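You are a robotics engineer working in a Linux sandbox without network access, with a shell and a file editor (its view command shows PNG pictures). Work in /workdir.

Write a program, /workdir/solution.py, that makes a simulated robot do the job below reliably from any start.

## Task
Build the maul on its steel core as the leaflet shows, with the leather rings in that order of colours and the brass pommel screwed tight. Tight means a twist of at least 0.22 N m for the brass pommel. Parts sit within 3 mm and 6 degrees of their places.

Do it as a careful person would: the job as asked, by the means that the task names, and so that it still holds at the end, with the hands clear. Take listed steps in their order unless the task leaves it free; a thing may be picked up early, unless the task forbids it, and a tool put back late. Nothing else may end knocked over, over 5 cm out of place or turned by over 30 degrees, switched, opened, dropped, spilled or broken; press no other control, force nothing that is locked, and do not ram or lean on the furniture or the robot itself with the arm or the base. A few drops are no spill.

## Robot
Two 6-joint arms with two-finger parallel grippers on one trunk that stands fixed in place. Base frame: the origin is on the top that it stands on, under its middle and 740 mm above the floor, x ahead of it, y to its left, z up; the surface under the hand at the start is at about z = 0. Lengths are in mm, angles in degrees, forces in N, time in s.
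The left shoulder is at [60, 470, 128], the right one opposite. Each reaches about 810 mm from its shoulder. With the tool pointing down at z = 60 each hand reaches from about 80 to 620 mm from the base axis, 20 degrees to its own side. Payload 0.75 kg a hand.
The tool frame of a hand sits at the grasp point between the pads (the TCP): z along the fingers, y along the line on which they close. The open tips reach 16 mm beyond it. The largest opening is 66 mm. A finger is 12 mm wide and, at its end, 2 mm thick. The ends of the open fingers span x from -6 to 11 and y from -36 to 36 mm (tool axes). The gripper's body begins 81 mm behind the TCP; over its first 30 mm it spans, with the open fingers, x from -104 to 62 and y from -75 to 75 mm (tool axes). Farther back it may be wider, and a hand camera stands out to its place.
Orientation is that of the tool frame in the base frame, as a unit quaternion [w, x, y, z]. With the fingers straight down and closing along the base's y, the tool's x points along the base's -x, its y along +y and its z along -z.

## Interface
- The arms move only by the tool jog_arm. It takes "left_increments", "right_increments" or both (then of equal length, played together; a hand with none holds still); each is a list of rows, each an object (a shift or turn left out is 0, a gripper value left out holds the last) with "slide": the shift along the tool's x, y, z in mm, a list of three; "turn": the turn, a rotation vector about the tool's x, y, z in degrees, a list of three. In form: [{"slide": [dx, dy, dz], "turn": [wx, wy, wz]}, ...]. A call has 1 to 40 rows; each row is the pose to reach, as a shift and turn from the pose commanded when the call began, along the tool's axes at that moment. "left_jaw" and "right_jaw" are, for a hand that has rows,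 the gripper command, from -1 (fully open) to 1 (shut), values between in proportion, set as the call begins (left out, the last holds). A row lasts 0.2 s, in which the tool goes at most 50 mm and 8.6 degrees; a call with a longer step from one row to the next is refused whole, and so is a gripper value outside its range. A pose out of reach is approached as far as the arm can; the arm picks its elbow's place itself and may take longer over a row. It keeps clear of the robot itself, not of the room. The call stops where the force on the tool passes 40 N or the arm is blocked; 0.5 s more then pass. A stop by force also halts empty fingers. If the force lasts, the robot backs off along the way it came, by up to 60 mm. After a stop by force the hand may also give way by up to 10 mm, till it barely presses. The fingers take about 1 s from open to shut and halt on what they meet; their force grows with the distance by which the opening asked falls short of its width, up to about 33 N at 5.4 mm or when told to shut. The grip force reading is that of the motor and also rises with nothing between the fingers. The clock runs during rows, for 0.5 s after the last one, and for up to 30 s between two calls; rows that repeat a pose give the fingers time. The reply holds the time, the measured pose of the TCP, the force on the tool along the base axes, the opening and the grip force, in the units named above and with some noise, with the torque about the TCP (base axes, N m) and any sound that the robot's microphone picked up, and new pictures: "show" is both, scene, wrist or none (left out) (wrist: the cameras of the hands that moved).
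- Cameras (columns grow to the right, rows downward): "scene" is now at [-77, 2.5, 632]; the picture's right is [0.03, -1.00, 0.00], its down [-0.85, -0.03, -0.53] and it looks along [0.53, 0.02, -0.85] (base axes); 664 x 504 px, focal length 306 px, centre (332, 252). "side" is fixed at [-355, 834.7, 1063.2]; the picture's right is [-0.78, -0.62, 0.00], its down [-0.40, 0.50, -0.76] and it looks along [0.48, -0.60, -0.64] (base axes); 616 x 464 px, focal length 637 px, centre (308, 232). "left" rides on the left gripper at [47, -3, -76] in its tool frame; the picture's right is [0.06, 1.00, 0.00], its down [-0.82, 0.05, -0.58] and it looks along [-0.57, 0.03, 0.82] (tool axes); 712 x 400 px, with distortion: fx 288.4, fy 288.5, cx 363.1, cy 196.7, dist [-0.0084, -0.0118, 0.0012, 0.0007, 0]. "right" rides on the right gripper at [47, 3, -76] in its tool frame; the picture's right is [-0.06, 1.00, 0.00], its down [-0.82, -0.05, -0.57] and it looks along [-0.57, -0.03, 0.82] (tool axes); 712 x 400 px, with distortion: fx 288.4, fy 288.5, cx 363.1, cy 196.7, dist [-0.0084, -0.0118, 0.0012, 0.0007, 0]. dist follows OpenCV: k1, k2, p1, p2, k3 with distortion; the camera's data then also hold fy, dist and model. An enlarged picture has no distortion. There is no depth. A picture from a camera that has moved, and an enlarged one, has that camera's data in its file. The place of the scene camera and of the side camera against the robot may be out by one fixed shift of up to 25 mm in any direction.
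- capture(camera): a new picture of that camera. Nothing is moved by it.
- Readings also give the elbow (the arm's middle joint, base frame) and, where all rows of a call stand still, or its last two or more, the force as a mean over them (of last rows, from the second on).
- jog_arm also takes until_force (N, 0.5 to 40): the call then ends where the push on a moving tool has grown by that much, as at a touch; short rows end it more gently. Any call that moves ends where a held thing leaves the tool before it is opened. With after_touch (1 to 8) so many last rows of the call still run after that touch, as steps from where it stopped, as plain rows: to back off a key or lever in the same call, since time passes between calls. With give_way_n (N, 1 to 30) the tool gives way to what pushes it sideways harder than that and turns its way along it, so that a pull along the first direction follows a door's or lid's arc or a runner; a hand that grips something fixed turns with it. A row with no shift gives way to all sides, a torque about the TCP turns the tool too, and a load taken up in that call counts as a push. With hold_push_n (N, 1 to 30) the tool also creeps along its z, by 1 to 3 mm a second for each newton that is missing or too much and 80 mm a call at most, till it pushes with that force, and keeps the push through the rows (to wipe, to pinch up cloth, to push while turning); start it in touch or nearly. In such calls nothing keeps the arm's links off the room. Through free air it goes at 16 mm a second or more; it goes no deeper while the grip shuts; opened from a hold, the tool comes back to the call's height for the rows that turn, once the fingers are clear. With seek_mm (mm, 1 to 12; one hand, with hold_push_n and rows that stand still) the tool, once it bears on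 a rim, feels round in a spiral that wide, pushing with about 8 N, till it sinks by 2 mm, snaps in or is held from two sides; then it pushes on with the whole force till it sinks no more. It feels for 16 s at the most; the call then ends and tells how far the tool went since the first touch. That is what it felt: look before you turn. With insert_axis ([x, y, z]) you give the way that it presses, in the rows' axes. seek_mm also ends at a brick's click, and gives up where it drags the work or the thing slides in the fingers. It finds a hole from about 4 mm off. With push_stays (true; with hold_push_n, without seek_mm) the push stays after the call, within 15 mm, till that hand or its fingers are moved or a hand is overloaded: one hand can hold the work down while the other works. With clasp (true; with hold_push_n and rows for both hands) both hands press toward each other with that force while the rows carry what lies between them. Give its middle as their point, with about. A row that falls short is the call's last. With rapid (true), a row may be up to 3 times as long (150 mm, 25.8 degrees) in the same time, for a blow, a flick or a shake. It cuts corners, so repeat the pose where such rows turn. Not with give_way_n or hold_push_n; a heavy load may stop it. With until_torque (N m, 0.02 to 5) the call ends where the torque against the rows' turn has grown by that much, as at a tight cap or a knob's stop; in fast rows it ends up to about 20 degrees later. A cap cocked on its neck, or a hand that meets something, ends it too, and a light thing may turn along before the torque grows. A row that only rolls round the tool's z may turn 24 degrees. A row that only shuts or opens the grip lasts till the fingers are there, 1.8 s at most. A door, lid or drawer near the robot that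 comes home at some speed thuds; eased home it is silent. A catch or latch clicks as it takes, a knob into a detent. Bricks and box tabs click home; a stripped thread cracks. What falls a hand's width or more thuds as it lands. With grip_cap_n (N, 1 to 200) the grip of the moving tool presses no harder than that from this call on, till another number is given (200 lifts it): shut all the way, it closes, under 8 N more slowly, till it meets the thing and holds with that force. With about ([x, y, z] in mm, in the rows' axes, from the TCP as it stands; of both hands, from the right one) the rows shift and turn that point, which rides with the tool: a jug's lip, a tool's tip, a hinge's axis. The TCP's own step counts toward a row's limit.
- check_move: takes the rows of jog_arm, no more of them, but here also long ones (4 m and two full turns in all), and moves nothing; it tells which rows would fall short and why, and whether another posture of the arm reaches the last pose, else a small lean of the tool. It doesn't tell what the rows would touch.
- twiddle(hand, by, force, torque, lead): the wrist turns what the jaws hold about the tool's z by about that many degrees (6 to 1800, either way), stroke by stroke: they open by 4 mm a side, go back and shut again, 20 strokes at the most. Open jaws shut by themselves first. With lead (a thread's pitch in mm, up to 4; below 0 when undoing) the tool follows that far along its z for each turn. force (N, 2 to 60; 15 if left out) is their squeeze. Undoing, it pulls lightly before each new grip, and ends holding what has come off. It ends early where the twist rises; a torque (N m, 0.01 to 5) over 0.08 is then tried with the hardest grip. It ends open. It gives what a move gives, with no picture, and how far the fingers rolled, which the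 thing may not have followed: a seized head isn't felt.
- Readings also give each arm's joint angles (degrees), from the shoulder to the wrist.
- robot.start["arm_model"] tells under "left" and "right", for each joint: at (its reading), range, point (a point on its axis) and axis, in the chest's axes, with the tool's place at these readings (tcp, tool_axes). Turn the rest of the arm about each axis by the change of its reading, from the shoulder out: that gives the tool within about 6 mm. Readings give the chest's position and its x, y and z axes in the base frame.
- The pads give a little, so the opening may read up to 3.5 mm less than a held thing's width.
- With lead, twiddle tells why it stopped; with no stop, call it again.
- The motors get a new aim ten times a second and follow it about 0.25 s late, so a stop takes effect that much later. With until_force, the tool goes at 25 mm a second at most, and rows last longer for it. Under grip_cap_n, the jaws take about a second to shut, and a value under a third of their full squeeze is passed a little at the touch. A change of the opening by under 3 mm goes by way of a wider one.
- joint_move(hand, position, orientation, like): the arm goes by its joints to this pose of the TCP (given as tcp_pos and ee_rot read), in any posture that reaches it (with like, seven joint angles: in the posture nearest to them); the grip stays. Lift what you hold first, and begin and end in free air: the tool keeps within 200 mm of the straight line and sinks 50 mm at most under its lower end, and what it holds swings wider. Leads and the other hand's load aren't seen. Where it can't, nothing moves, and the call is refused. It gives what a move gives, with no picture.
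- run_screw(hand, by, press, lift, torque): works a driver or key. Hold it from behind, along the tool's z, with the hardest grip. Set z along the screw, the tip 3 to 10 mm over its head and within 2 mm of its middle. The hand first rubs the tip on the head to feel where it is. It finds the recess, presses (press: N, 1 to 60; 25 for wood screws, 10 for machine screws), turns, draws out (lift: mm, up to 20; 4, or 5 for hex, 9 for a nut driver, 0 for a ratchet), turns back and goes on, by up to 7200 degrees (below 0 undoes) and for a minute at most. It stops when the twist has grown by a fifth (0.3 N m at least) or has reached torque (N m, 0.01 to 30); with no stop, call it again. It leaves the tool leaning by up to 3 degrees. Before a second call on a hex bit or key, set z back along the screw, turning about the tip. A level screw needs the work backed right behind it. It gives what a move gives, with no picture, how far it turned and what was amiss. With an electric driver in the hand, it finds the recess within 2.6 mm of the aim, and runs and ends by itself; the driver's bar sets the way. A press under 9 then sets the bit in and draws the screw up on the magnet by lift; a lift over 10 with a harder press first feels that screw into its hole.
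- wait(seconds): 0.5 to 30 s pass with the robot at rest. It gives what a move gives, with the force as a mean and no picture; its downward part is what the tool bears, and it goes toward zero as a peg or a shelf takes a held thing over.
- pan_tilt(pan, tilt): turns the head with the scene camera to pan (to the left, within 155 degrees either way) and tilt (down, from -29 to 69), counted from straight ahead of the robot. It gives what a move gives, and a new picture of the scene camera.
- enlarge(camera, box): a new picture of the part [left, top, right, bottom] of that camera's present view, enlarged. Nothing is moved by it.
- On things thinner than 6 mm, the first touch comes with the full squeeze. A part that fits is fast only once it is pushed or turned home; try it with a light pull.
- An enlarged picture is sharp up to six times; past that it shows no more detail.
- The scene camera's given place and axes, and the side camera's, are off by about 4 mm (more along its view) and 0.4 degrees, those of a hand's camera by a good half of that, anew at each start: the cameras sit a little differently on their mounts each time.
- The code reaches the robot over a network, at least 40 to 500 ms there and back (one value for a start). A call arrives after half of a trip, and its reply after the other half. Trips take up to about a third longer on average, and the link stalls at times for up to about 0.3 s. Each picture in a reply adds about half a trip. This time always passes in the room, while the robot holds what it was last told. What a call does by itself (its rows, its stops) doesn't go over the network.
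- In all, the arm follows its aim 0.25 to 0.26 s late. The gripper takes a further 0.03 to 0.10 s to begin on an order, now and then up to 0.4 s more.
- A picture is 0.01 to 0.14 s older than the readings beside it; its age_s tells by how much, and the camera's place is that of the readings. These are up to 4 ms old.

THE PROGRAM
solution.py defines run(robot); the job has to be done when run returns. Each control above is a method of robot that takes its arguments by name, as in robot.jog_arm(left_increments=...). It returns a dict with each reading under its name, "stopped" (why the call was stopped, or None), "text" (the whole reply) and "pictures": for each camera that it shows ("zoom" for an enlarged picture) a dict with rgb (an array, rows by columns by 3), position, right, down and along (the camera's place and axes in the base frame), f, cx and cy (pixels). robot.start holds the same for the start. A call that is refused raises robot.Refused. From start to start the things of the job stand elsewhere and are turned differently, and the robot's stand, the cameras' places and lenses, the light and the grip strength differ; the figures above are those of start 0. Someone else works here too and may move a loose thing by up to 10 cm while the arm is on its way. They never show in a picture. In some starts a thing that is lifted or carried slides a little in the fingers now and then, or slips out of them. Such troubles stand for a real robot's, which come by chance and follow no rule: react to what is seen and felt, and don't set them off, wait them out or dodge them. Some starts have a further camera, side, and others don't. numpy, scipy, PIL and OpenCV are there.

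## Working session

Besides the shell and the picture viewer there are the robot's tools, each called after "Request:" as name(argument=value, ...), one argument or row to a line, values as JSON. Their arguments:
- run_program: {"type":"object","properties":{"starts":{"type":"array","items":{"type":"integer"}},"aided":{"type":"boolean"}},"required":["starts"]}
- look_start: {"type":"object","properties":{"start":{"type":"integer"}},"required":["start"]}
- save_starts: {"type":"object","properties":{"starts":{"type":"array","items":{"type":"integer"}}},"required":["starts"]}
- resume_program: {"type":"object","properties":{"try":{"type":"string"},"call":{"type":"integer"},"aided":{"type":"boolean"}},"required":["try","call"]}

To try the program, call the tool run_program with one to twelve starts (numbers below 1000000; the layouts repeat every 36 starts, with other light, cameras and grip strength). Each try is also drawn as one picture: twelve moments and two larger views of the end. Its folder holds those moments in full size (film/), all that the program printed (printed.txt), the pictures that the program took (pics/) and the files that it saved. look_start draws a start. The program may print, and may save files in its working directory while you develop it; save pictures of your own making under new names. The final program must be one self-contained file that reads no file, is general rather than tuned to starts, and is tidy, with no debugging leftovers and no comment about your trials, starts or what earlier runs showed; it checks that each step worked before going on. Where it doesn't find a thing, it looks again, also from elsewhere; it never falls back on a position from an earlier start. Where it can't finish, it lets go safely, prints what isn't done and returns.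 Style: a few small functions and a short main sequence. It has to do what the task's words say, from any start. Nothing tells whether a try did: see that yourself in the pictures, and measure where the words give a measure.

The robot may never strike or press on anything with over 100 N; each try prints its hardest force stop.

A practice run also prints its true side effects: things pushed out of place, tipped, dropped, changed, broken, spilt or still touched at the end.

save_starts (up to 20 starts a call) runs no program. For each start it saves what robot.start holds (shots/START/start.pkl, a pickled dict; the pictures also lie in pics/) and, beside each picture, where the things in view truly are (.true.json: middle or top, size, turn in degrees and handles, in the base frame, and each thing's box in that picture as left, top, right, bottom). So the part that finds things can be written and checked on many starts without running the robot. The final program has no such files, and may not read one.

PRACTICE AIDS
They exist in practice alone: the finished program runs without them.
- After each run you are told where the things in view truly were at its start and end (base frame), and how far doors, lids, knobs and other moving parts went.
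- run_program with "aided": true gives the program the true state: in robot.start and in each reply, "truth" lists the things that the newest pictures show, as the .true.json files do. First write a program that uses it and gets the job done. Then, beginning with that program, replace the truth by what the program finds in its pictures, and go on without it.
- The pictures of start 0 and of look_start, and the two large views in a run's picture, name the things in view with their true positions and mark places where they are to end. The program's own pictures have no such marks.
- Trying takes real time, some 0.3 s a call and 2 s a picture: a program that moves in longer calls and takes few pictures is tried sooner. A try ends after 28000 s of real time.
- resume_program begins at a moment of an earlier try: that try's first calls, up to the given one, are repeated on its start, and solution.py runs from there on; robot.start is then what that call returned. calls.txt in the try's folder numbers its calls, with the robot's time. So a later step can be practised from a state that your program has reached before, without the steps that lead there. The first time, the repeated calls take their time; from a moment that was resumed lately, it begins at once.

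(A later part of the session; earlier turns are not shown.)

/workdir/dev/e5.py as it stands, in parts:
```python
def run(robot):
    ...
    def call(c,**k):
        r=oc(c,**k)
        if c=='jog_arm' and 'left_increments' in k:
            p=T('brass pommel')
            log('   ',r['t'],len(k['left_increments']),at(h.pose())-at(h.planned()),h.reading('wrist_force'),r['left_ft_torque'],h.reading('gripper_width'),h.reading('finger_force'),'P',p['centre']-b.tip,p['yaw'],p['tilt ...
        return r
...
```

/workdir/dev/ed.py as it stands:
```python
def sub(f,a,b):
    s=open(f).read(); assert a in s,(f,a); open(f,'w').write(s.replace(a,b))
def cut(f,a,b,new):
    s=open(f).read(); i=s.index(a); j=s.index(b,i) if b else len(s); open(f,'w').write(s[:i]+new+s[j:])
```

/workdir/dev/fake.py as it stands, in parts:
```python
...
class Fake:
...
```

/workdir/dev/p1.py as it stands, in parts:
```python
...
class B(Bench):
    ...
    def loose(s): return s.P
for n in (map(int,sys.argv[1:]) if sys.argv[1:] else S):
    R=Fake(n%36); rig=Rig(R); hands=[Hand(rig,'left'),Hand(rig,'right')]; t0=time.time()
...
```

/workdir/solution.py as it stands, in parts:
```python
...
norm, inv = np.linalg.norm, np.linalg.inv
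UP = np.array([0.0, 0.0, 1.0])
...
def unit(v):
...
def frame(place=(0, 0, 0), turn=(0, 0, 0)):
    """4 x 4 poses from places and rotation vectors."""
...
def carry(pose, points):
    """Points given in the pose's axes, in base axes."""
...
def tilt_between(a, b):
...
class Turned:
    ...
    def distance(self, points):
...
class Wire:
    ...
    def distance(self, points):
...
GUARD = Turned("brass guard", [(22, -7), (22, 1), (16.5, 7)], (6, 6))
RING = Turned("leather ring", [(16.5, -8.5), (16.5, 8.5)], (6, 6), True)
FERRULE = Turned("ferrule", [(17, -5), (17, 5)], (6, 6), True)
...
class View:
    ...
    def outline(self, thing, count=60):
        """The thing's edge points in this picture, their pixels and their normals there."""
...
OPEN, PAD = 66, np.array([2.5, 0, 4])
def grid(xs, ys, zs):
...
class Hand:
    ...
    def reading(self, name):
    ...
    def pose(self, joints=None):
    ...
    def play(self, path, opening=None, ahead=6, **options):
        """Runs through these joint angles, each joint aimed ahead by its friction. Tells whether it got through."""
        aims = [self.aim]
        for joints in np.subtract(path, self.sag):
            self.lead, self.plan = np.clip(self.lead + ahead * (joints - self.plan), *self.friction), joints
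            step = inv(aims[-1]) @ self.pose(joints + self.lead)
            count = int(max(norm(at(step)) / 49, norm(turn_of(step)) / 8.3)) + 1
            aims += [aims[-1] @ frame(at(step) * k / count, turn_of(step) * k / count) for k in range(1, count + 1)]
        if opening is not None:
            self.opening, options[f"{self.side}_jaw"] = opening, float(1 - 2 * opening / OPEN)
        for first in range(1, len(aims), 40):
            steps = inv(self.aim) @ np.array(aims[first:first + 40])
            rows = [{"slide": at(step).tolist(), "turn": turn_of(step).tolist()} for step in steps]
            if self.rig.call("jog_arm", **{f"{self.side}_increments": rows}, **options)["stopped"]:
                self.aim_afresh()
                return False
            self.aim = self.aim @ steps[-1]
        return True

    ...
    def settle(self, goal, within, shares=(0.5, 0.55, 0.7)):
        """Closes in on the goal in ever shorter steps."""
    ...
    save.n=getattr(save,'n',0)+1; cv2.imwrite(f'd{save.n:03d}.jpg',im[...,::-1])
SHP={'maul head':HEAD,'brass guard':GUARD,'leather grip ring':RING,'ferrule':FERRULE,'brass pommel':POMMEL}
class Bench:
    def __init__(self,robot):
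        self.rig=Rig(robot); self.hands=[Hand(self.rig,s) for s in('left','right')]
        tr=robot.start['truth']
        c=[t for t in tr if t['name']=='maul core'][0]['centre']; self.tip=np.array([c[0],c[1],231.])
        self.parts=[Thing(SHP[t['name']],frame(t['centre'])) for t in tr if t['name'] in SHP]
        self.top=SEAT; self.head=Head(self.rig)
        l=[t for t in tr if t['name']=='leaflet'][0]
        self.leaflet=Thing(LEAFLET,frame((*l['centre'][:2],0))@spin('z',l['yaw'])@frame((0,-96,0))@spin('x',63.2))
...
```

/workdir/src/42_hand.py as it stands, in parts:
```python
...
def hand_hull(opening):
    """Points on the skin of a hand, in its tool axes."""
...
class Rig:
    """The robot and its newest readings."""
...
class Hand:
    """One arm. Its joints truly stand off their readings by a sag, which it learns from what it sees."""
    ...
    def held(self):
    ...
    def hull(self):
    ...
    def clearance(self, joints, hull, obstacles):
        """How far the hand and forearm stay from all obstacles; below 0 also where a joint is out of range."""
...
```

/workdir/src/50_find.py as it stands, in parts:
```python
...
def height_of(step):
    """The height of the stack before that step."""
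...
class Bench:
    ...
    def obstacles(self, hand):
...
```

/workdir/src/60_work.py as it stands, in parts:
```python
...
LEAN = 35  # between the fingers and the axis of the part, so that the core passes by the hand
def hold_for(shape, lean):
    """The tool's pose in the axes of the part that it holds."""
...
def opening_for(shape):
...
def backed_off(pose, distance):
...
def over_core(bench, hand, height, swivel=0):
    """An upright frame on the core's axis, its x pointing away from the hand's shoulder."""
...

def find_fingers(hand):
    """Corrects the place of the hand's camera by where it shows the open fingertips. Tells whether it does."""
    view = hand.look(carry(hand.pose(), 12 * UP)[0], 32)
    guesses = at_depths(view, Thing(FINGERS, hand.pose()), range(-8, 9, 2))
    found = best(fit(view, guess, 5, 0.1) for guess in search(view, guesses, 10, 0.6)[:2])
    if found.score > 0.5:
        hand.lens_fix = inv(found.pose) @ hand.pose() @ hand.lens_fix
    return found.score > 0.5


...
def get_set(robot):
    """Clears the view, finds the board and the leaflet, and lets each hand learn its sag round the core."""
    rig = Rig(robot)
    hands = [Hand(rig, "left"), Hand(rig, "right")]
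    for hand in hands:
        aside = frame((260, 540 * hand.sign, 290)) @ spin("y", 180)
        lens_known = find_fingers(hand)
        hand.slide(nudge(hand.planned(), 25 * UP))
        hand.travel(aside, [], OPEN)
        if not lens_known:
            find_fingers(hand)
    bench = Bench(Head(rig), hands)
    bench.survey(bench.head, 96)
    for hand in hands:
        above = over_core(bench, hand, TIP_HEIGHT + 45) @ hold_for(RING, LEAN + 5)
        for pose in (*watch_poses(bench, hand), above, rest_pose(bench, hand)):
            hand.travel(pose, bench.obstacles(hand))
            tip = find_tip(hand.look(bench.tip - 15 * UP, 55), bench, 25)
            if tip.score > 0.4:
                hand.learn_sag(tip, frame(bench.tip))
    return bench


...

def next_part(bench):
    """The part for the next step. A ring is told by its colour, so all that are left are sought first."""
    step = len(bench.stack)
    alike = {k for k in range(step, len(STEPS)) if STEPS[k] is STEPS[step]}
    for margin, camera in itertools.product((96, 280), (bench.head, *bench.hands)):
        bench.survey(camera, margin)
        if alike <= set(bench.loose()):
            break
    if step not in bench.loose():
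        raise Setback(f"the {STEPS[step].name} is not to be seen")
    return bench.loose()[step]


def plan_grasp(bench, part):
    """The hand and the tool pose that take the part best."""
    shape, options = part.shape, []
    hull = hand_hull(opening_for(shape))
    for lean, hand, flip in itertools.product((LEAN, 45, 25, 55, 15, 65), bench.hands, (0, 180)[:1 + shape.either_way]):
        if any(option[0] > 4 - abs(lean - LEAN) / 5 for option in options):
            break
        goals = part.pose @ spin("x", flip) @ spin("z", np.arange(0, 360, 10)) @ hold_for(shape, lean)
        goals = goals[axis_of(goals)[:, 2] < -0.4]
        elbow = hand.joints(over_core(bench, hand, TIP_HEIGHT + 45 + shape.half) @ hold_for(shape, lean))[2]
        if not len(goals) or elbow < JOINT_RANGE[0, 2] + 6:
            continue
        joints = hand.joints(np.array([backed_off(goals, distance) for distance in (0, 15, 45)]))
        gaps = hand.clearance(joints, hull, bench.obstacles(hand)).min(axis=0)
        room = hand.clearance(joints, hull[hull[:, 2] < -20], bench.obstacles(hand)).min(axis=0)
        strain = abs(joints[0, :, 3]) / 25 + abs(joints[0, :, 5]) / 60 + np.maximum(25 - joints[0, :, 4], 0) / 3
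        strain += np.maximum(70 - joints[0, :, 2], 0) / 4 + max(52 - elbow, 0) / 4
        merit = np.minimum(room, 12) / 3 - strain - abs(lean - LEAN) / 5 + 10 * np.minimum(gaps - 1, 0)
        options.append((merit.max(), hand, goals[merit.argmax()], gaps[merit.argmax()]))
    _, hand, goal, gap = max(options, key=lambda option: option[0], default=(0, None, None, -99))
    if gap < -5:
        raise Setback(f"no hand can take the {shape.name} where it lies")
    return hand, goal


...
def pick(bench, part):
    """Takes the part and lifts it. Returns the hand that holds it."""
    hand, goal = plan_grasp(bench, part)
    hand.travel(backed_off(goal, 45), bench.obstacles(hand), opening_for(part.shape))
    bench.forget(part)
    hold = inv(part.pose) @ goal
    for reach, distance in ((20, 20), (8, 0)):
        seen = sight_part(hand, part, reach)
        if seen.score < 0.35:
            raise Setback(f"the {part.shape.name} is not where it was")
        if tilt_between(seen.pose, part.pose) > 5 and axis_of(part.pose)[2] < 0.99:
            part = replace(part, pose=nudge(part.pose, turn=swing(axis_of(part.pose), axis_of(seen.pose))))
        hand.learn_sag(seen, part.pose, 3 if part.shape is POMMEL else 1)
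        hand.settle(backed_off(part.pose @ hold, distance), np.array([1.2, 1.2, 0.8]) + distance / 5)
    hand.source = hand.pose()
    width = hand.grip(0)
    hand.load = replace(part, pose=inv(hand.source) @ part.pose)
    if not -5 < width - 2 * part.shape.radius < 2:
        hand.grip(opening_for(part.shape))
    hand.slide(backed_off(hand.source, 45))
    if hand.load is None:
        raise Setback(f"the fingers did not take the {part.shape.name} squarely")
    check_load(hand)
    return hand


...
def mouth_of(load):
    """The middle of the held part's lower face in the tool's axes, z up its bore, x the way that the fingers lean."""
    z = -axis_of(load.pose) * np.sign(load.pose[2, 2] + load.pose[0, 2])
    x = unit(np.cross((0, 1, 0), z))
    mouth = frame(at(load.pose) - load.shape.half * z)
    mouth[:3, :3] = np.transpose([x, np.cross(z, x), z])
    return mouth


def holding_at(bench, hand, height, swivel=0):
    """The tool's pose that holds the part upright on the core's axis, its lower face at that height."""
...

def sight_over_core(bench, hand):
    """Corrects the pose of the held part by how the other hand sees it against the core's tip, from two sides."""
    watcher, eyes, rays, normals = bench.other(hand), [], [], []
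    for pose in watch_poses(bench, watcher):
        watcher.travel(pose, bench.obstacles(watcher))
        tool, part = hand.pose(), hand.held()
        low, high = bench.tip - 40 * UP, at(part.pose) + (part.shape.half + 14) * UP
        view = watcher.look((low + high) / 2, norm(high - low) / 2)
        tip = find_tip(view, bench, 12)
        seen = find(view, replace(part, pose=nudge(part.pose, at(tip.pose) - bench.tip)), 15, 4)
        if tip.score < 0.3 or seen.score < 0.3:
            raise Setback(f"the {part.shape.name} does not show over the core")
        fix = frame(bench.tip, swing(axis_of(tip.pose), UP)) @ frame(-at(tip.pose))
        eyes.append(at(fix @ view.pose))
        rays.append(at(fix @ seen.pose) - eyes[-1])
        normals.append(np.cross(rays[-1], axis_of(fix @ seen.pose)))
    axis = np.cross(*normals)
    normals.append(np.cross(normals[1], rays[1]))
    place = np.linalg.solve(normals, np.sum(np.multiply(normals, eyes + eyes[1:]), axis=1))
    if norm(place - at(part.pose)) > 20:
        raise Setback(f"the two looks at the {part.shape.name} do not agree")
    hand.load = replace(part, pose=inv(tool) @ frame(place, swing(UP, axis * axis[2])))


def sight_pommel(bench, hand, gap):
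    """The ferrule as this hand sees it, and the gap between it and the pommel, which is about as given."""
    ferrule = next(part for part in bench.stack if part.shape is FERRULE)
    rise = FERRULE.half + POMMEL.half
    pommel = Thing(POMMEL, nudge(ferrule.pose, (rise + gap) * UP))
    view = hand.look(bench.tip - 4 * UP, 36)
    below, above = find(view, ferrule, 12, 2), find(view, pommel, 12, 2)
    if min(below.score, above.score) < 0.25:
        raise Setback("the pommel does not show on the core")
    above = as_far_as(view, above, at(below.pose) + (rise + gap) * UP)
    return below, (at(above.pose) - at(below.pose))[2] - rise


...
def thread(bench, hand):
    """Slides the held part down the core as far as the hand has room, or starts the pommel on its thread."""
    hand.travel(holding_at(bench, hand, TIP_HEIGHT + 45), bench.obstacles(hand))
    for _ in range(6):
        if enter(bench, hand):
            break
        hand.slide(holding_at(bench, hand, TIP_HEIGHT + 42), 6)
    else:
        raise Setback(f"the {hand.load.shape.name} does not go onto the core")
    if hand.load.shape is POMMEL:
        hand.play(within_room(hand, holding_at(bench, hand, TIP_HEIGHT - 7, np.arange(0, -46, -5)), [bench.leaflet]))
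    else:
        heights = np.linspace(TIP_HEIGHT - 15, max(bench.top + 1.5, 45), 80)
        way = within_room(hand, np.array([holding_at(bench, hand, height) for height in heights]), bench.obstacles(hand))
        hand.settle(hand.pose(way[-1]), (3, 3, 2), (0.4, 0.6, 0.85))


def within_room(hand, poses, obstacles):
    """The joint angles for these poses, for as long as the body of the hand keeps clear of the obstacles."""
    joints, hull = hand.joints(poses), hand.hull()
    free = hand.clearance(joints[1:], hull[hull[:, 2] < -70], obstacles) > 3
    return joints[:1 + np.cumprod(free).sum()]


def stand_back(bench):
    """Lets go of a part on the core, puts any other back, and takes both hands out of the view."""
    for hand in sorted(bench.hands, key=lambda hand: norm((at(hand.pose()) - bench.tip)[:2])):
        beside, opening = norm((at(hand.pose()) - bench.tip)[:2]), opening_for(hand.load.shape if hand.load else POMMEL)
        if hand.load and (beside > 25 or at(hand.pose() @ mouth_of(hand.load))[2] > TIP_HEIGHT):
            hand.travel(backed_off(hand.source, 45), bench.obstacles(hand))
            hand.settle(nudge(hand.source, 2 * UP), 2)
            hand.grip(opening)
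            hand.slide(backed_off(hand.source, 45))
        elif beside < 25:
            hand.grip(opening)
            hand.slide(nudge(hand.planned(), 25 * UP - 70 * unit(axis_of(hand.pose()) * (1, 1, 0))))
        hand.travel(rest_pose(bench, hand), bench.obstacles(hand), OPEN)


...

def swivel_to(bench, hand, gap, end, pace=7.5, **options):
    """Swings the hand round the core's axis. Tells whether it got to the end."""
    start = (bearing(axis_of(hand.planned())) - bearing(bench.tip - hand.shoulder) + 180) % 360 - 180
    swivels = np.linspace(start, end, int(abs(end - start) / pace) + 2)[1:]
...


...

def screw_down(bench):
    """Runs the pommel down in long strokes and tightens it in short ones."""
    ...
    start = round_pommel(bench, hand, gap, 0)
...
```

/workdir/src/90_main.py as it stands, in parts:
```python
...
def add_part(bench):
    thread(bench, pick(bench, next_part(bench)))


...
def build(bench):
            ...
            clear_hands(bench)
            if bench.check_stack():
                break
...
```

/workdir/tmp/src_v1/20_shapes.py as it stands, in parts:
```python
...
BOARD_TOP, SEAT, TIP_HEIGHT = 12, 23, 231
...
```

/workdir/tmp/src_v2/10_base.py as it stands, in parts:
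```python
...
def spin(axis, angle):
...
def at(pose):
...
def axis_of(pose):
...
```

```bash
cd /workdir && cat > dev/p2.py <<'EOF'
s=open('/workdir/dev/p1.py').read(); exec(s[:s.index('for n in (map')])
for n in S:
    R=Fake(n%36); rig=Rig(R); hands=[Hand(rig,'left'),Hand(rig,'right')]
    b=bench=B(hands,n)
    for k,part in b.P.items():
        if axis_of(part.pose)[2]>.7 and k: continue
        print('start',n,k,b.tip,at(part.pose),axis_of(part.pose).round(2).tolist())
        shape=part.shape; hull = hand_hull(opening_for(shape))
        for lean, hand, flip in itertools.product((LEAN, 45, 50, 25, 55, 65), bench.hands, (0, 180)[:1 + shape.either_way]):
            goals = part.pose @ spin("x", flip) @ spin("z", np.arange(0, 360, 10)) @ hold_for(shape, lean)
            goals = goals[axis_of(goals)[:, 2] < -0.4]
            elbow = hand.joints(over_core(bench, hand, TIP_HEIGHT + 45 + shape.half) @ hold_for(shape, lean))[2]
            low = hand.joints(over_core(bench, hand, max(height_of(k),50) + shape.half) @ hold_for(shape, lean))[4]
            if not len(goals): continue
            joints = hand.joints(np.array([backed_off(goals, distance) for distance in (0, 15, 45)]))
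            gaps = hand.clearance(joints, hull, bench.obstacles(hand)).min(axis=0)
            room = hand.clearance(joints, hull[hull[:, 2] < -20], bench.obstacles(hand)).min(axis=0)
            strain = abs(joints[0, :, 3]) / 25 + abs(joints[0, :, 5]) / 60 + np.maximum(25 - joints[0, :, 4], 0) / 3
            strain += np.maximum(70 - joints[0, :, 2], 0) / 4 + max(52 - elbow, 0) / 4
            merit = np.minimum(room, 12) / 3 - strain - abs(lean - LEAN) / 5 + 10 * np.minimum(gaps - 1, 0)
            i=merit.argmax()
            if merit[i]>-100: print('   ',lean,hand.side,flip,round(merit[i],1),'gap',round(gaps[i]),round(room[i]),joints[0,i],'elbow',round(elbow),'low j5',round(low))
EOF
cd dev && time python3 p2.py
```

```text
start 0 0 [309.8 -44.8 231. ] [ 139.8 -102.2   27.1] [1.0, -0.01, -0.0]
    45 right 0 -65.1 gap -5 -5 [ 52.5  26.2 108.3  48.2  72.6  18.1] elbow 82 low j5 11
    45 right 180 -34.8 gap -2 -2 [105.7  16.4 129.5 -73.7  54.   -3.7] elbow 82 low j5 11
    50 right 0 -3.1 gap 2 6 [ 53.7  23.2 110.8  47.   67.6  19.7] elbow 88 low j5 3
    50 right 180 -36.4 gap -2 5 [103.6  13.4 131.4 -73.7  48.2  -5.9] elbow 88 low j5 3
    55 right 0 -2.1 gap 5 14 [ 57.4  22.6 107.2  37.4  68.   34.9] elbow 93 low j5 6
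    55 right 180 -37.6 gap -2 10 [101.1  10.6 133.  -73.3  42.2  -8.7] elbow 93 low j5 6
    65 left 0 -12.7 gap 4 4 [-71.2  53.4  46.5 -27.3  80.8 -63.8] elbow 85 low j5 16
    65 right 0 -3.8 gap 6 14 [ 63.3  21.7 103.8  24.3  68.   52. ] elbow 103 low j5 23
    65 right 180 -5.0 gap 2 11 [ 94.5   7.9 128.5 -48.8  36.4 -42.1] elbow 103 low j5 23
start 15 0 [360.2   3.9 231. ] [184.7 299.5  27. ] [-1.0, 0.03, 0.0]
    45 left 0 -0.8 gap 6 12 [-103.2   -6.4  157.8   56.4   56.3   34.4] elbow 66 low j5 16
    45 left 180 -31.9 gap -2 -2 [-34.9  18.8 120.  -16.4  84.9 -29. ] elbow 66 low j5 16
    50 left 0 -1.8 gap 2 13 [-97.1   0.5 147.8  43.5  63.6  61. ] elbow 73 low j5 8
    50 left 180 -1.9 gap 2 6 [-39.9  18.8 118.6 -10.9  85.6 -40.1] elbow 73 low j5 8
    55 left 0 -2.7 gap 2 14 [-93.3  -1.4 146.8  39.8  62.2  67.3] elbow 79 low j5 1
    55 left 180 -1.1 gap 2 13 [-41.9  16.1 120.3  -8.9  82.5 -42. ] elbow 79 low j5 1
    65 left 0 -4.6 gap 2 14 [-85.3  -3.8 144.3  31.5  60.5  80.2] elbow 90 low j5 18
    65 left 180 -3.0 gap 2 14 [-46.3  10.9 124.   -4.4  76.5 -46.6] elbow 90 low j5 18
start 19 0 [310.2 -46.5 231. ] [305.  299.7  27.2] [0.07, 1.0, 0.0]
    45 left 0 -1.1 gap 6 12 [ -1.8   6.  140.4 -59.4  54.8 -42.5] elbow 59 low j5 18
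    45 left 180 -2.8 gap 2 2 [-55.1  26.2 106.1  26.6  86.2  27.7] elbow 59 low j5 18
    50 left 0 -1.9 gap 3 13 [ -4.6  12.4 129.2 -44.7  65.9 -68.9] elbow 67 low j5 9
    50 left 180 -0.5 gap 6 13 [-53.9  23.2 108.4  24.9  82.1  29.1] elbow 67 low j5 9
    55 left 0 -2.8 gap 2 14 [ -7.3  11.3 127.9 -40.2  64.9 -74.2] elbow 74 low j5 1
    55 left 180 -1.4 gap 5 14 [-49.4  23.4 105.9  17.8  83.4  40.4] elbow 74 low j5 1
    65 left 0 -4.6 gap 5 14 [-13.8   4.4 131.2 -32.6  54.5 -80.4] elbow 85 low j5 16
    65 left 180 -3.3 gap 5 14 [-45.8  18.4 110.   12.7  76.2  44.7] elbow 85 low j5 16
start 46 0 [360.6 -45.9 231. ] [269.4  41.7  47. ] [-0.0, 0.0, 1.0]
    35 left 0 -8.4 gap 6 12 [-59.   12.6 113.  -30.1  24.1  45.3] elbow 11 low j5 37
    45 left 0 -2.2 gap 6 12 [-47.9  38.7  73.7 -40.9  88.6 121.1] elbow 50 low j5 20
    45 right 0 -69.0 gap -5 -5 [ 82.7  45.   62.1 -45.9  79.9 104. ] elbow 76 low j5 13
    50 left 0 -2.8 gap 6 13 [-46.7  40.7  72.7 -44.7  91.2 122.6] elbow 59 low j5 12
    50 right 0 -5.4 gap 5 5 [ 83.3  35.6  82.3 -57.7  60.4 102.9] elbow 82 low j5 5
    25 left 0 -8.5 gap 6 12 [-64.8  14.8 105.6   3.7  34.6  -7.4] elbow 11 low j5 55
    55 left 0 -4.0 gap 6 14 [-45.5  42.9  71.7 -48.4  94.  124. ] elbow 67 low j5 3
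    55 right 0 -7.8 gap 3 3 [ 81.3  28.4  98.8 -77.   41.  108.5] elbow 88 low j5 4
    65 left 0 -6.4 gap 6 14 [-43.7  47.4  69.6 -55.5  99.5 126. ] elbow 79 low j5 14
    65 right 0 -8.6 gap 6 14 [  80.1   27.5  108.5 -109.3   38.3  133.6] elbow 98 low j5 21
start 7 0 [309.5   4.4 231. ] [175.3  79.4  42.3] [-0.42, -0.09, 0.9]
    35 left 0 3.1 gap 4 12 [-74.5   3.9 123.   -1.8  27.4  51.4] elbow 59 low j5 30
    35 right 0 2.7 gap 3 12 [ 77.8  25.3  94.    7.7  26.3 -56.9] elbow 56 low j5 31
    45 left 0 -0.4 gap 3 12 [-73.2  38.7  70.   -3.4 105.  137.8] elbow 73 low j5 14
    45 right 0 -0.8 gap 4 12 [  70.7   37.2   70.    26.4   64.1 -105.6] elbow 71 low j5 14
    50 left 0 -1.9 gap 5 13 [-64.5  24.5  91.9 -21.6  78.9 119.2] elbow 80 low j5 5
    50 right 0 -2.5 gap 3 13 [  69.4   29.9   87.7   42.    43.2 -107.1] elbow 78 low j5 6
    25 left 0 -3.5 gap 3 12 [-85.3   6.2 122.2  39.9  34.9 -21.1] elbow 38 low j5 46
    25 right 0 -3.9 gap 3 12 [ 80.1  29.1  83.9  -4.1  42.4 -53.7] elbow 33 low j5 47
    55 left 0 -3.0 gap 5 13 [-62.6  26.2  90.8 -25.4  81.6 121.8] elbow 86 low j5 3
    55 right 0 -3.9 gap 3 14 [  67.6   30.7   88.3   50.1   45.1 -115.1] elbow 84 low j5 3
    65 left 0 -5.4 gap 5 14 [-59.1  30.2  88.6 -32.5  87.1 126.1] elbow 96 low j5 20
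    65 right 0 -7.4 gap 3 14 [  65.2   30.3   97.2   77.1   41.9 -136.6] elbow 94 low j5 20
start 17 0 [310.  56. 231.] [468.5 341.9  40.6] [0.84, 0.06, 0.54]
    65 left 0 -20.9 gap 0 0 [-17.2  18.3 100.2   1.5  53.4 -21. ] elbow 105 low j5 24
start 17 8 [310.  56. 231.] [211.6 357.5  16.1] [0.09, 0.79, 0.61]
    35 left 0 1.4 gap 1 21 [-11.8 -10.1 148.4 -24.4  55.  -94.6] elbow 81 low j5 49
    45 left 0 -0.3 gap 1 27 [ -23.1  -13.6  148.6  -12.5   51.  -105.9] elbow 92 low j5 33
    50 left 0 -1.0 gap 1 13 [ -35.   -22.7  155.6    1.5   39.9 -114.3] elbow 98 low j5 26
    25 left 0 -0.5 gap 1 12 [ -3.4 -16.3 156.5 -37.6  48.5 -60.5] elbow 69 low j5 64
    55 left 0 -2.3 gap 1 20 [ -28.    -5.2  141.3   -6.4   60.4 -120.4] elbow 102 low j5 18
    65 left 0 -4.7 gap 1 24 [ -44.6  -10.7  146.3   11.5   53.8 -136.5] elbow 111 low j5 1
start 12 0 [310.9  54.5 231. ] [131.3 168.4  27.2] [-0.99, -0.14, -0.0]
    45 left 0 -1.1 gap 5 10 [-107.6   14.1  128.4   50.4   64.4   26.5] elbow 84 low j5 11
    45 left 180 -3.0 gap 4 4 [-50.2  20.  116.9 -38.3  74.6 -36.8] elbow 84 low j5 11
    50 left 0 -1.4 gap 5 13 [-105.5   11.1  129.6   48.3   60.1   30.2] elbow 90 low j5 2
    50 left 180 -1.1 gap 6 13 [-52.   17.3 118.2 -35.8  71.  -39.7] elbow 90 low j5 2
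    55 left 0 -2.4 gap 5 14 [-103.1    8.3  130.8   45.5   55.9   34.6] elbow 95 low j5 6
    55 left 180 -2.0 gap 5 14 [-56.2  18.8 113.5 -27.8  74.5 -53. ] elbow 95 low j5 6
    65 left 0 -4.2 gap 6 14 [-95.9   7.8 125.8  29.9  56.5  57.4] elbow 104 low j5 24
    65 left 180 -3.8 gap 2 14 [-62.5  20.4 108.5 -17.2  78.5 -67.2] elbow 104 low j5 24
start 18 0 [310.7  52.4 231. ] [453.5  14.6  35.2] [0.0, 0.01, 1.0]
    35 left 0 3.7 gap 6 11 [-48.9  33.1  81.7  -1.8  29.9   2.3] elbow 71 low j5 27
    35 right 0 -0.5 gap 6 12 [51.2 37.6 73.3 -1.6 34.5  2.1] elbow 34 low j5 35
    45 left 0 -1.0 gap 6 12 [-42.9  32.6  87.7 -48.5  25.8  65.2] elbow 84 low j5 11
    45 right 0 -0.5 gap 6 12 [ 45.6  36.2  80.6  39.8  26.8 -54.7] elbow 57 low j5 18
    50 left 0 -2.9 gap 6 13 [-35.7  42.2  72.7 -57.8  55.1  95.2] elbow 89 low j5 2
    50 right 0 -2.7 gap 6 13 [ 42.3  37.9  80.3  58.4  33.1 -80.3] elbow 65 low j5 10
    25 left 0 1.9 gap 6 12 [-48.9  37.8  69.7  -1.   47.3   1.5] elbow 57 low j5 42
    25 right 0 -10.9 gap 6 12 [51.1 43.3 59.4 -0.9 52.6  1.5] elbow 11 low j5 52
    55 left 0 -4.3 gap 6 13 [-34.6  42.7  74.8 -65.3  55.5 102. ] elbow 95 low j5 6
    55 right 0 -4.3 gap 6 14 [ 39.1  41.4  76.8  67.1  43.4 -95.3] elbow 72 low j5 1
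    65 left 0 -7.5 gap 6 14 [-34.6  40.1  87.  -88.5  48.5 118.8] elbow 104 low j5 24
    65 right 0 -8.9 gap 6 11 [  59.2   36.9   92.9 -111.9   28.6  127.7] elbow 84 low j5 16
start 4 0 [360.7 -42.7 231. ] [291.5 287.5  40.3] [-0.0, 0.26, 0.97]
    35 left 0 -7.6 gap 5 12 [ -37.8   11.7  111.5    0.7   80.2 -158.1] elbow 16 low j5 37
    45 left 0 -1.0 gap 5 12 [ -36.4   19.4  104.1   -1.5   91.4 -164.4] elbow 51 low j5 20
    50 left 0 -1.8 gap 5 13 [ -37.1   22.7  101.1   -0.5   95.9 -164.8] elbow 60 low j5 12
    25 left 0 -10.4 gap 4 12 [-44.5 -15.4 145.   23.1  28.2 -78.6] elbow 11 low j5 54
    55 left 0 -2.9 gap 5 14 [ -41.4   24.4   99.9    5.7   98.  -161.3] elbow 68 low j5 3
    65 left 0 -5.0 gap 5 14 [ -42.8   30.8   94.7    7.9  106.4 -161.9] elbow 80 low j5 14
start 5 0 [359.5 -46.6 231. ] [191.7  40.   27. ] [0.99, -0.13, 0.0]
    45 left 0 -43.4 gap -3 -3 [-55.2  44.1  72.6 -37.3  91.7 -34.9] elbow 50 low j5 20
    50 left 0 -2.3 gap 5 8 [-56.1  41.   76.  -34.8  86.9 -35.4] elbow 59 low j5 12
    55 left 0 -1.8 gap 6 12 [-59.3  41.9  71.4 -26.8  90.  -46.1] elbow 67 low j5 3
    55 left 180 -82.8 gap -6 -3 [-88.   15.5 130.2 107.9  30.3 -12.2] elbow 67 low j5 3
    55 right 0 -60.5 gap -4 -4 [61.6 50.9 54.2 32.3 89.1 64.5] elbow 88 low j5 4
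    65 left 0 -3.6 gap 6 14 [-62.1  36.7  77.3 -20.4  81.5 -48.8] elbow 79 low j5 14
    65 left 180 -45.8 gap -3 6 [-82.9  12.9 124.7  67.   18.7  37.4] elbow 79 low j5 14
    65 right 0 -4.1 gap 5 13 [63.7 40.4 71.  28.5 70.3 58.8] elbow 98 low j5 21
start 9 0 [310.3  55.1 231. ] [163.4 286.6  35.1] [-0.0, 0.0, 1.0]
    35 left 0 1.9 gap 6 12 [-61.3 -40.5 165.9   2.2  19.5  -3.1] elbow 72 low j5 26
    45 left 0 -1.4 gap 6 12 [ -76.3   11.7  123.    16.5   87.8 -163.5] elbow 84 low j5 10
    50 left 0 -2.4 gap 6 13 [ -77.2   15.2  121.    17.3   91.3 -164.5] elbow 90 low j5 2
    25 left 0 1.9 gap 6 12 [-60.9 -34.5 159.1   0.8  30.3  -1.5] elbow 58 low j5 42
    55 left 0 -3.5 gap 6 14 [-42.8  18.5 119.4 -18.6  94.5 165. ] elbow 95 low j5 6
    65 left 0 -5.7 gap 6 14 [ -83.5   24.   118.8   24.2   98.8 -164.3] elbow 105 low j5 24
    65 right 0 -16.0 gap 6 9 [ 79.8  61.9  43.1  41.5  14.  -45.1] elbow 83 low j5 15
start 9 2 [310.3  55.1 231. ] [ 315.2 -268.3   16.6] [0.03, 1.0, -0.01]
    45 right 180 -3.5 gap 4 6 [ 11.3   7.8 140.8  70.4  46.1  44.7] elbow 66 low j5 22
    50 right 0 -3.6 gap 2 2 [ 53.   29.4 100.1 -22.4  85.9 -26.6] elbow 73 low j5 14
    50 right 180 -2.5 gap 4 18 [ 14.2   5.8 139.7  64.   42.6  53.5] elbow 73 low j5 14
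    55 right 0 -1.3 gap 3 14 [ 51.9  26.4 102.9 -20.7  81.4 -27.8] elbow 79 low j5 5
    55 right 180 -3.3 gap 3 23 [ 17.3   4.4 138.4  56.2  39.8  63.5] elbow 79 low j5 5
    65 right 0 -3.2 gap 3 19 [ 49.2  20.6 108.5 -16.9  72.2 -31.1] elbow 89 low j5 12
    65 right 180 -4.9 gap 3 22 [ 23.6   3.  135.   37.6  37.4  85.7] elbow 89 low j5 12
real	0m13.294s
user	0m12.440s
sys	0m0.410s
```

```bash
cd /workdir && python3 - <<'EOF'
exec(open('dev/ed.py').read())
f='src/60_work.py'
sub(f,'''    x = unit(np.cross((0, 1, 0), z))
''','''    x = unit(UP - z[2] * z)
''')
sub(f,'(LEAN, 45, 25, 55, 15, 65)','(LEAN, 45, 25, 50, 55, 15, 65, 75)')
cut(f,'''        heights = np.linspace(TIP_HEIGHT - 15''','def within_room','''        hand.settle(lowest_hold(bench, hand), (3, 3, 2), (0.4, 0.6, 0.85))


def lowest_hold(bench, hand):
    """The tool's pose when it has slid its part as far down the core as it can."""
    heights = np.linspace(TIP_HEIGHT - 15, max(bench.top + 1.5, 45), 80)
    poses = np.array([holding_at(bench, hand, height) for height in heights])
    return hand.pose(within_room(hand, poses, bench.obstacles(hand))[-1])


''')
sub(f,'def stand_back','''def standing_place(bench, hand):
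    """The tool's pose that stands its part upright on a free spot of the board."""
    choices, hull, obstacles = grid((-60, 0, 60), range(-250, 251, 25), range(0, 360, 30)), hand.hull(), bench.obstacles(hand)
    spots = bench.board.pose @ frame(choices * (1, 1, 0), choices * UP)
    poses = spots @ inv(mouth_of(hand.load))
    joints = hand.joints(np.array([poses, backed_off(poses, 45)]))
    free = [thing.shape.distance(at(inv(thing.pose) @ spots)) - 50 for thing in obstacles if thing is not bench.board]
    room = np.min([*free, *hand.clearance(joints, hull[hull[:, 2] < -70], obstacles), joints[0, :, 4]], axis=0)
    return poses[np.argmax(np.minimum(room, 30) - norm(joints[1] - hand.joints(), axis=1) / 20)]


def stand_back''')
sub('src/90_main.py','''    thread(bench, pick(bench, next_part(bench)))
''','''    """Threads the next part. If it lies so that the hand could not lead it down the core, it is first stood up."""
    hand = pick(bench, next_part(bench))
    if at(lowest_hold(bench, hand) @ mouth_of(hand.load))[2] < bench.top + 50:
        thread(bench, hand)
    else:
        hand.source = standing_place(bench, hand)
''')
EOF
cat > dev/logw.py <<'EOF'


# ---- development logging
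import pickle, time, sys, traceback
np.set_printoptions(precision=1, suppress=True, linewidth=220)
G = {'t': 0, 'n': 0, 'truth': [], 'pic': 0, 'cam': ''}
NAMES = {'head': 'maul head', 'leather ring': 'leather grip ring'}
def log(*a):
    with open('log.txt', 'a') as f: print(f"{G['n']:4d} {G['t']:6.1f}", *a, file=f)
def save(view, things, text):
    im = view.rgb.copy()
    for t, col in zip(things, itertools.cycle([(255, 0, 255), (0, 255, 255), (255, 255, 0)])):
        for u, v in view.outline(t, 40)[1]:
            if 0 <= u < im.shape[1] - 1 and 0 <= v < im.shape[0] - 1: cv2.circle(im, (int(u * 16), int(v * 16)), 14, col, -1, cv2.LINE_AA, 4)
    G['pic'] += 1; text = f"{G['pic']} {text}"
    cv2.putText(im, text, (3, 22), 0, .8, (0, 0, 0), 4); cv2.putText(im, text, (3, 22), 0, .8, (255, 255, 0), 2)
    cv2.imwrite(f"d{G['pic']:03d}.jpg", im[..., ::-1])
def core():
    c = [t for t in G['truth'] if t['name'] == 'maul core']
    return f"core tilt {c[0].get('tilt')}" if c else ''
def _call(self, control, _f=Rig.call, **k):
    r = _f(self, control, **k); G['n'] += 1; G['t'] = r.get('t', G['t'])
    if control == 'enlarge': G['truth'] = r.get('truth') or []; G['cam'] = k['camera']
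    if r.get('stopped'): log('   STOP', r['stopped'][:150], [s for s in ('left', 'right') if s + '_increments' in k])
    for l in r.get('text', '').splitlines():
        if 'sound' in l.lower() or 'heard' in l.lower(): log('   SOUND', l[:150])
    return r
Rig.call = _call
def find(view, thing, reach, tilt_doubt, _f=find):
    t0 = time.process_time(); s = _f(view, thing, reach, tilt_doubt); name = getattr(thing.shape, 'name', 'tip')
    who = sys._getframe(1).f_code.co_name + '<' + sys._getframe(2).f_code.co_name
    tr = [t for t in G['truth'] if t['name'] == NAMES.get(name, name) and 'centre' in t]; e = ''
    if tr:
        t = min(tr, key=lambda t: norm(at(s.pose) - t['centre'])); e = f"true {np.array(t['centre'])} tilt {t.get('tilt')}"
    save(view, [s], f"{G['cam']} {name} {s.score:.2f}")
    if KEEP: pickle.dump((cv2.imencode('.png', view.rgb)[1], view.pose, view.focal, view.centre, name, thing.pose, s.pose, reach, tilt_doubt, who, G['truth']), open(f"v{G['pic']:03d}.pkl", 'wb'))
    log(f"     d{G['pic']:03d} {who} {G['cam']} {name} {s.score:.2f} exp {at(thing.pose)} off {at(s.pose) - at(thing.pose)} {tilt_between(s.pose, thing.pose):.1f}", e, core(), f'{time.process_time() - t0:.1f}s')
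    return s
def wrap(owner, name, after):
    f = owner[name] if isinstance(owner, dict) else getattr(owner, name)
    def g(*a, **k):
        try: r = f(*a, **k)
        except Setback as e: log('  SETBACK in', name, e); raise
        m = after(r, *a, **k)
        if m: log(' ', name, *m)
        return r
    owner.__setitem__(name, g) if isinstance(owner, dict) else setattr(owner, name, g)
def _survey(r, b, cam, margin):
    return (getattr(cam, 'side', 'head'), margin, len(b.finds), {s: (at(p.pose).round().astype(int).tolist(), round(np.degrees(np.arccos(axis_of(p.pose)[2]))), round(float(b.merit({p.shape: p}, s)), 1)) for s, p in b.loose().items()})
wrap(Bench, 'survey', _survey)
wrap(Bench, 'check_stack', lambda r, b: (r, len(b.stack), core()))
wrap(Hand, 'learn_sag', lambda r, h, *a: (h.side, h.sags[-1][0].round(), h.sags[-1][1]))
wrap(Hand, 'grip', lambda r, h, o: (h.side, o, r))
wrap(Hand, 'settle', lambda r, h, goal, within, shares=0, point=PAD: (h.side, r, (carry(goal, point) - carry(h.pose(), point))[0], f'{tilt_between(goal, h.pose()):.1f}'))
g = globals()
wrap(g, 'find_fingers', lambda r, h: (h.side, r, at(h.lens_fix)))
wrap(g, 'get_set', lambda b, r: (b.tip, at(b.leaflet.pose)))
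wrap(g, 'plan_grasp', lambda r, b, p: ('=====', len(b.stack), p.shape.name, r[0].side, r[0].joints(r[1]).round(), 'lean', round(np.degrees(np.arccos(abs(axis_of(r[1]) @ axis_of(p.pose)))))))
wrap(g, 'check_load', lambda r, h: (at(mouth_of(h.load)), axis_of(mouth_of(h.load)) * 57.3))
wrap(g, 'sight_over_core', lambda r, b, h: (at(mouth_of(h.load)), axis_of(mouth_of(h.load)) * 57.3, 'now', at(h.held().pose)))
wrap(g, 'sight_pommel', lambda r, b, h, gap: (round(gap, 1), '->', round(r[1], 1)))
wrap(g, 'enter', lambda r, b, h: (r, at(h.pose() @ mouth_of(h.load)) - b.tip, h.reading('wrist_force')))
wrap(g, 'thread', lambda r, b, h: (at(h.pose() @ mouth_of(h.load)) - (*b.tip[:2], b.top), h.reading('wrist_force')))
wrap(g, 'swivel_to', lambda r, b, h, gap, end, pace=0, **k: k and (r, end, h.reading('ft_torque').round(2).tolist(), h.reading('wrist_force')))
for n in ('next_part', 'pick', 'stand_back', 'screw_down', 'standing_place'): wrap(g, n, lambda *a: ('ok',))
def run(robot, _f=run):
    t0 = time.time()
    try: _f(robot)
    except Exception: log(traceback.format_exc()); print('CRASH')
    log('END real', round(time.time() - t0), 'cpu', round(time.process_time()))
KEEP = True
EOF
cat > dev/mk.sh <<'EOF'
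#!/bin/sh
cd /workdir && cat src/*.py "$@" > solution.py && python3 -c "import solution"
EOF
chmod +x dev/mk.sh && dev/mk.sh dev/logw.py
```

```text
(no output)
```

Request:
run_program(
  starts=[3,0],
  aided=true,
)

```text
start 3: the program ran to its end; ended at 1407 s after 827 calls; force stops 1, the hardest at 52 N; side effects: none; picture: runs/028_start3/film.png
truly, at the start (base frame, mm): maul head middle [345.0, 162.0, 47.0], turned 45.0 degrees; brass guard middle [254.0, -188.0, 19.0], turned 121.0 degrees; leather grip ring middle [228.0, -259.0, 9.0], turned -119.0 degrees; leather grip ring middle [492.0, 27.0, 9.0], turned -17.0 degrees; leather grip ring middle [281.0, -29.0, 21.0], turned 68.0 degrees; leather grip ring middle [428.0, 97.0, 21.0], turned -132.0 degrees; leather grip ring middle [507.0, -119.0, 9.0], turned 115.0 degrees; leather grip ring middle [298.0, 89.0, 21.0], turned 147.0 degrees; ferrule middle [283.0, 253.0, 17.0], turned -126.0 degrees; brass pommel middle [215.0, -59.0, 11.0], turned 9.0 degrees; maul core middle [360.0, 5.0, 122.0], turned -90.0 degrees; maul kit board middle [360.0, 5.0, 12.0], turned -90.0 degrees; leaflet middle [612.0, 288.0, 133.0], turned -92.0 degrees; polishing cloth middle [354.0, 483.0, 15.0], its own corners [[396.0, 429.0, 1.0], [434.0, 554.0, 1.0], [428.0, 555.0, 1.0], [255.0, 512.0, 1.0]], 36% lying open
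truly, at the end (base frame, mm): maul head middle [369.0, -8.0, 59.0], turned 61.0 degrees; brass guard middle [369.0, -8.0, 101.0], turned -83.0 degrees; leather grip ring middle [369.0, -8.0, 116.0], turned 106.0 degrees; leather grip ring middle [370.0, -8.0, 133.0], turned -59.0 degrees; leather grip ring middle [369.0, -9.0, 150.0], turned 55.0 degrees; leather grip ring middle [370.0, -9.0, 167.0], turned -118.0 degrees; leather grip ring middle [370.0, -9.0, 184.0], turned 129.0 degrees; leather grip ring middle [369.0, -9.0, 201.0], turned 173.0 degrees; ferrule middle [303.0, 241.0, 17.0], turned -141.0 degrees; brass pommel middle [215.0, -59.0, 11.0], turned 9.0 degrees; polishing cloth middle [354.0, 483.0, 15.0], its own corners [[396.0, 429.0, 1.0], [434.0, 554.0, 1.0], [428.0, 555.0, 1.0], [255.0, 512.0, 1.0]], 36% lying open; polishing cloth middle [381.0, -499.0, 15.0], its own corners [[456.0, -494.0, 1.0], [381.0, -450.0, 8.0], [242.0, -444.0, 1.0], [408.0, -573.0, 1.0]], 32% lying open; leaflet middle [612.0, 288.0, 133.0], turned -92.0 degrees; maul core middle [369.0, -8.0, 122.0], turned -90.0 degrees; maul kit board middle [369.0, -8.0, 12.0], turned -90.0 degrees
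Setback: the ferrule does not go onto the core.
Setback: the ferrule does not show over the core.
Setback: the ferrule does not show over the core.
Setback: the ferrule does not show over the core.
Setback: the ferrule does not go onto the core.
Not done: the ferrule of step 10 and all after it are not on the core.

start 0: the program ran to its end; ended at 104 s after 51 calls; force stops 0; side effects: maul head is still touched; picture: runs/028_start0/film.png
truly, at the start (base frame, mm): maul head middle [140.0, -102.0, 26.0], turned -91.0 degrees; brass guard middle [321.0, -203.0, 19.0], turned 94.0 degrees; leather grip ring middle [157.0, -168.0, 9.0], turned -74.0 degrees; leather grip ring middle [333.0, 219.0, 21.0], turned -163.0 degrees; leather grip ring middle [435.0, -7.0, 14.0], turned 119.0 degrees; leather grip ring middle [226.0, 1.0, 21.0], turned -54.0 degrees; leather grip ring middle [351.0, -363.0, 9.0], turned 60.0 degrees; leather grip ring middle [201.0, 94.0, 21.0], turned -66.0 degrees; ferrule middle [459.0, -161.0, 5.0], turned -111.0 degrees; brass pommel middle [187.0, -248.0, 18.0], turned -77.0 degrees; polishing cloth middle [305.0, 433.0, 15.0], its own corners [[346.0, 379.0, 1.0], [384.0, 504.0, 1.0], [378.0, 505.0, 1.0], [206.0, 461.0, 1.0]], 36% lying open; leaflet middle [578.0, 307.0, 133.0], turned -86.0 degrees; polishing cloth middle [331.0, -549.0, 15.0], its own corners [[405.0, -544.0, 1.0], [331.0, -500.0, 8.0], [192.0, -494.0, 1.0], [358.0, -623.0, 1.0]], 32% lying open; maul core middle [310.0, -45.0, 122.0], turned -90.0 degrees; maul kit board middle [310.0, -45.0, 12.0], turned -90.0 degrees
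truly, at the end (base frame, mm): maul head middle [153.0, -107.0, 65.0], turned -90.0 degrees; brass guard middle [321.0, -203.0, 19.0], turned 94.0 degrees; leather grip ring middle [157.0, -168.0, 9.0], turned -74.0 degrees; leather grip ring middle [333.0, 219.0, 21.0], turned -163.0 degrees; leather grip ring middle [435.0, -7.0, 14.0], turned 119.0 degrees; leather grip ring middle [226.0, 1.0, 21.0], turned -54.0 degrees; leather grip ring middle [351.0, -363.0, 9.0], turned 60.0 degrees; leather grip ring middle [201.0, 94.0, 21.0], turned -66.0 degrees; ferrule middle [459.0, -161.0, 5.0], turned -111.0 degrees; brass pommel middle [187.0, -248.0, 18.0], turned -77.0 degrees; maul core middle [310.0, -45.0, 122.0], turned -90.0 degrees; maul kit board middle [310.0, -45.0, 12.0], turned -90.0 degrees; polishing cloth middle [305.0, 433.0, 15.0], its own corners [[346.0, 379.0, 1.0], [384.0, 504.0, 1.0], [378.0, 505.0, 1.0], [206.0, 461.0, 1.0]], 36% lying open; leaflet middle [578.0, 307.0, 133.0], turned -86.0 degrees
Setback: the right hand finds no clear way.
Setback: the right hand finds no clear way.
Setback: the right hand finds no clear way.
Not done: the hands cannot get clear.
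```

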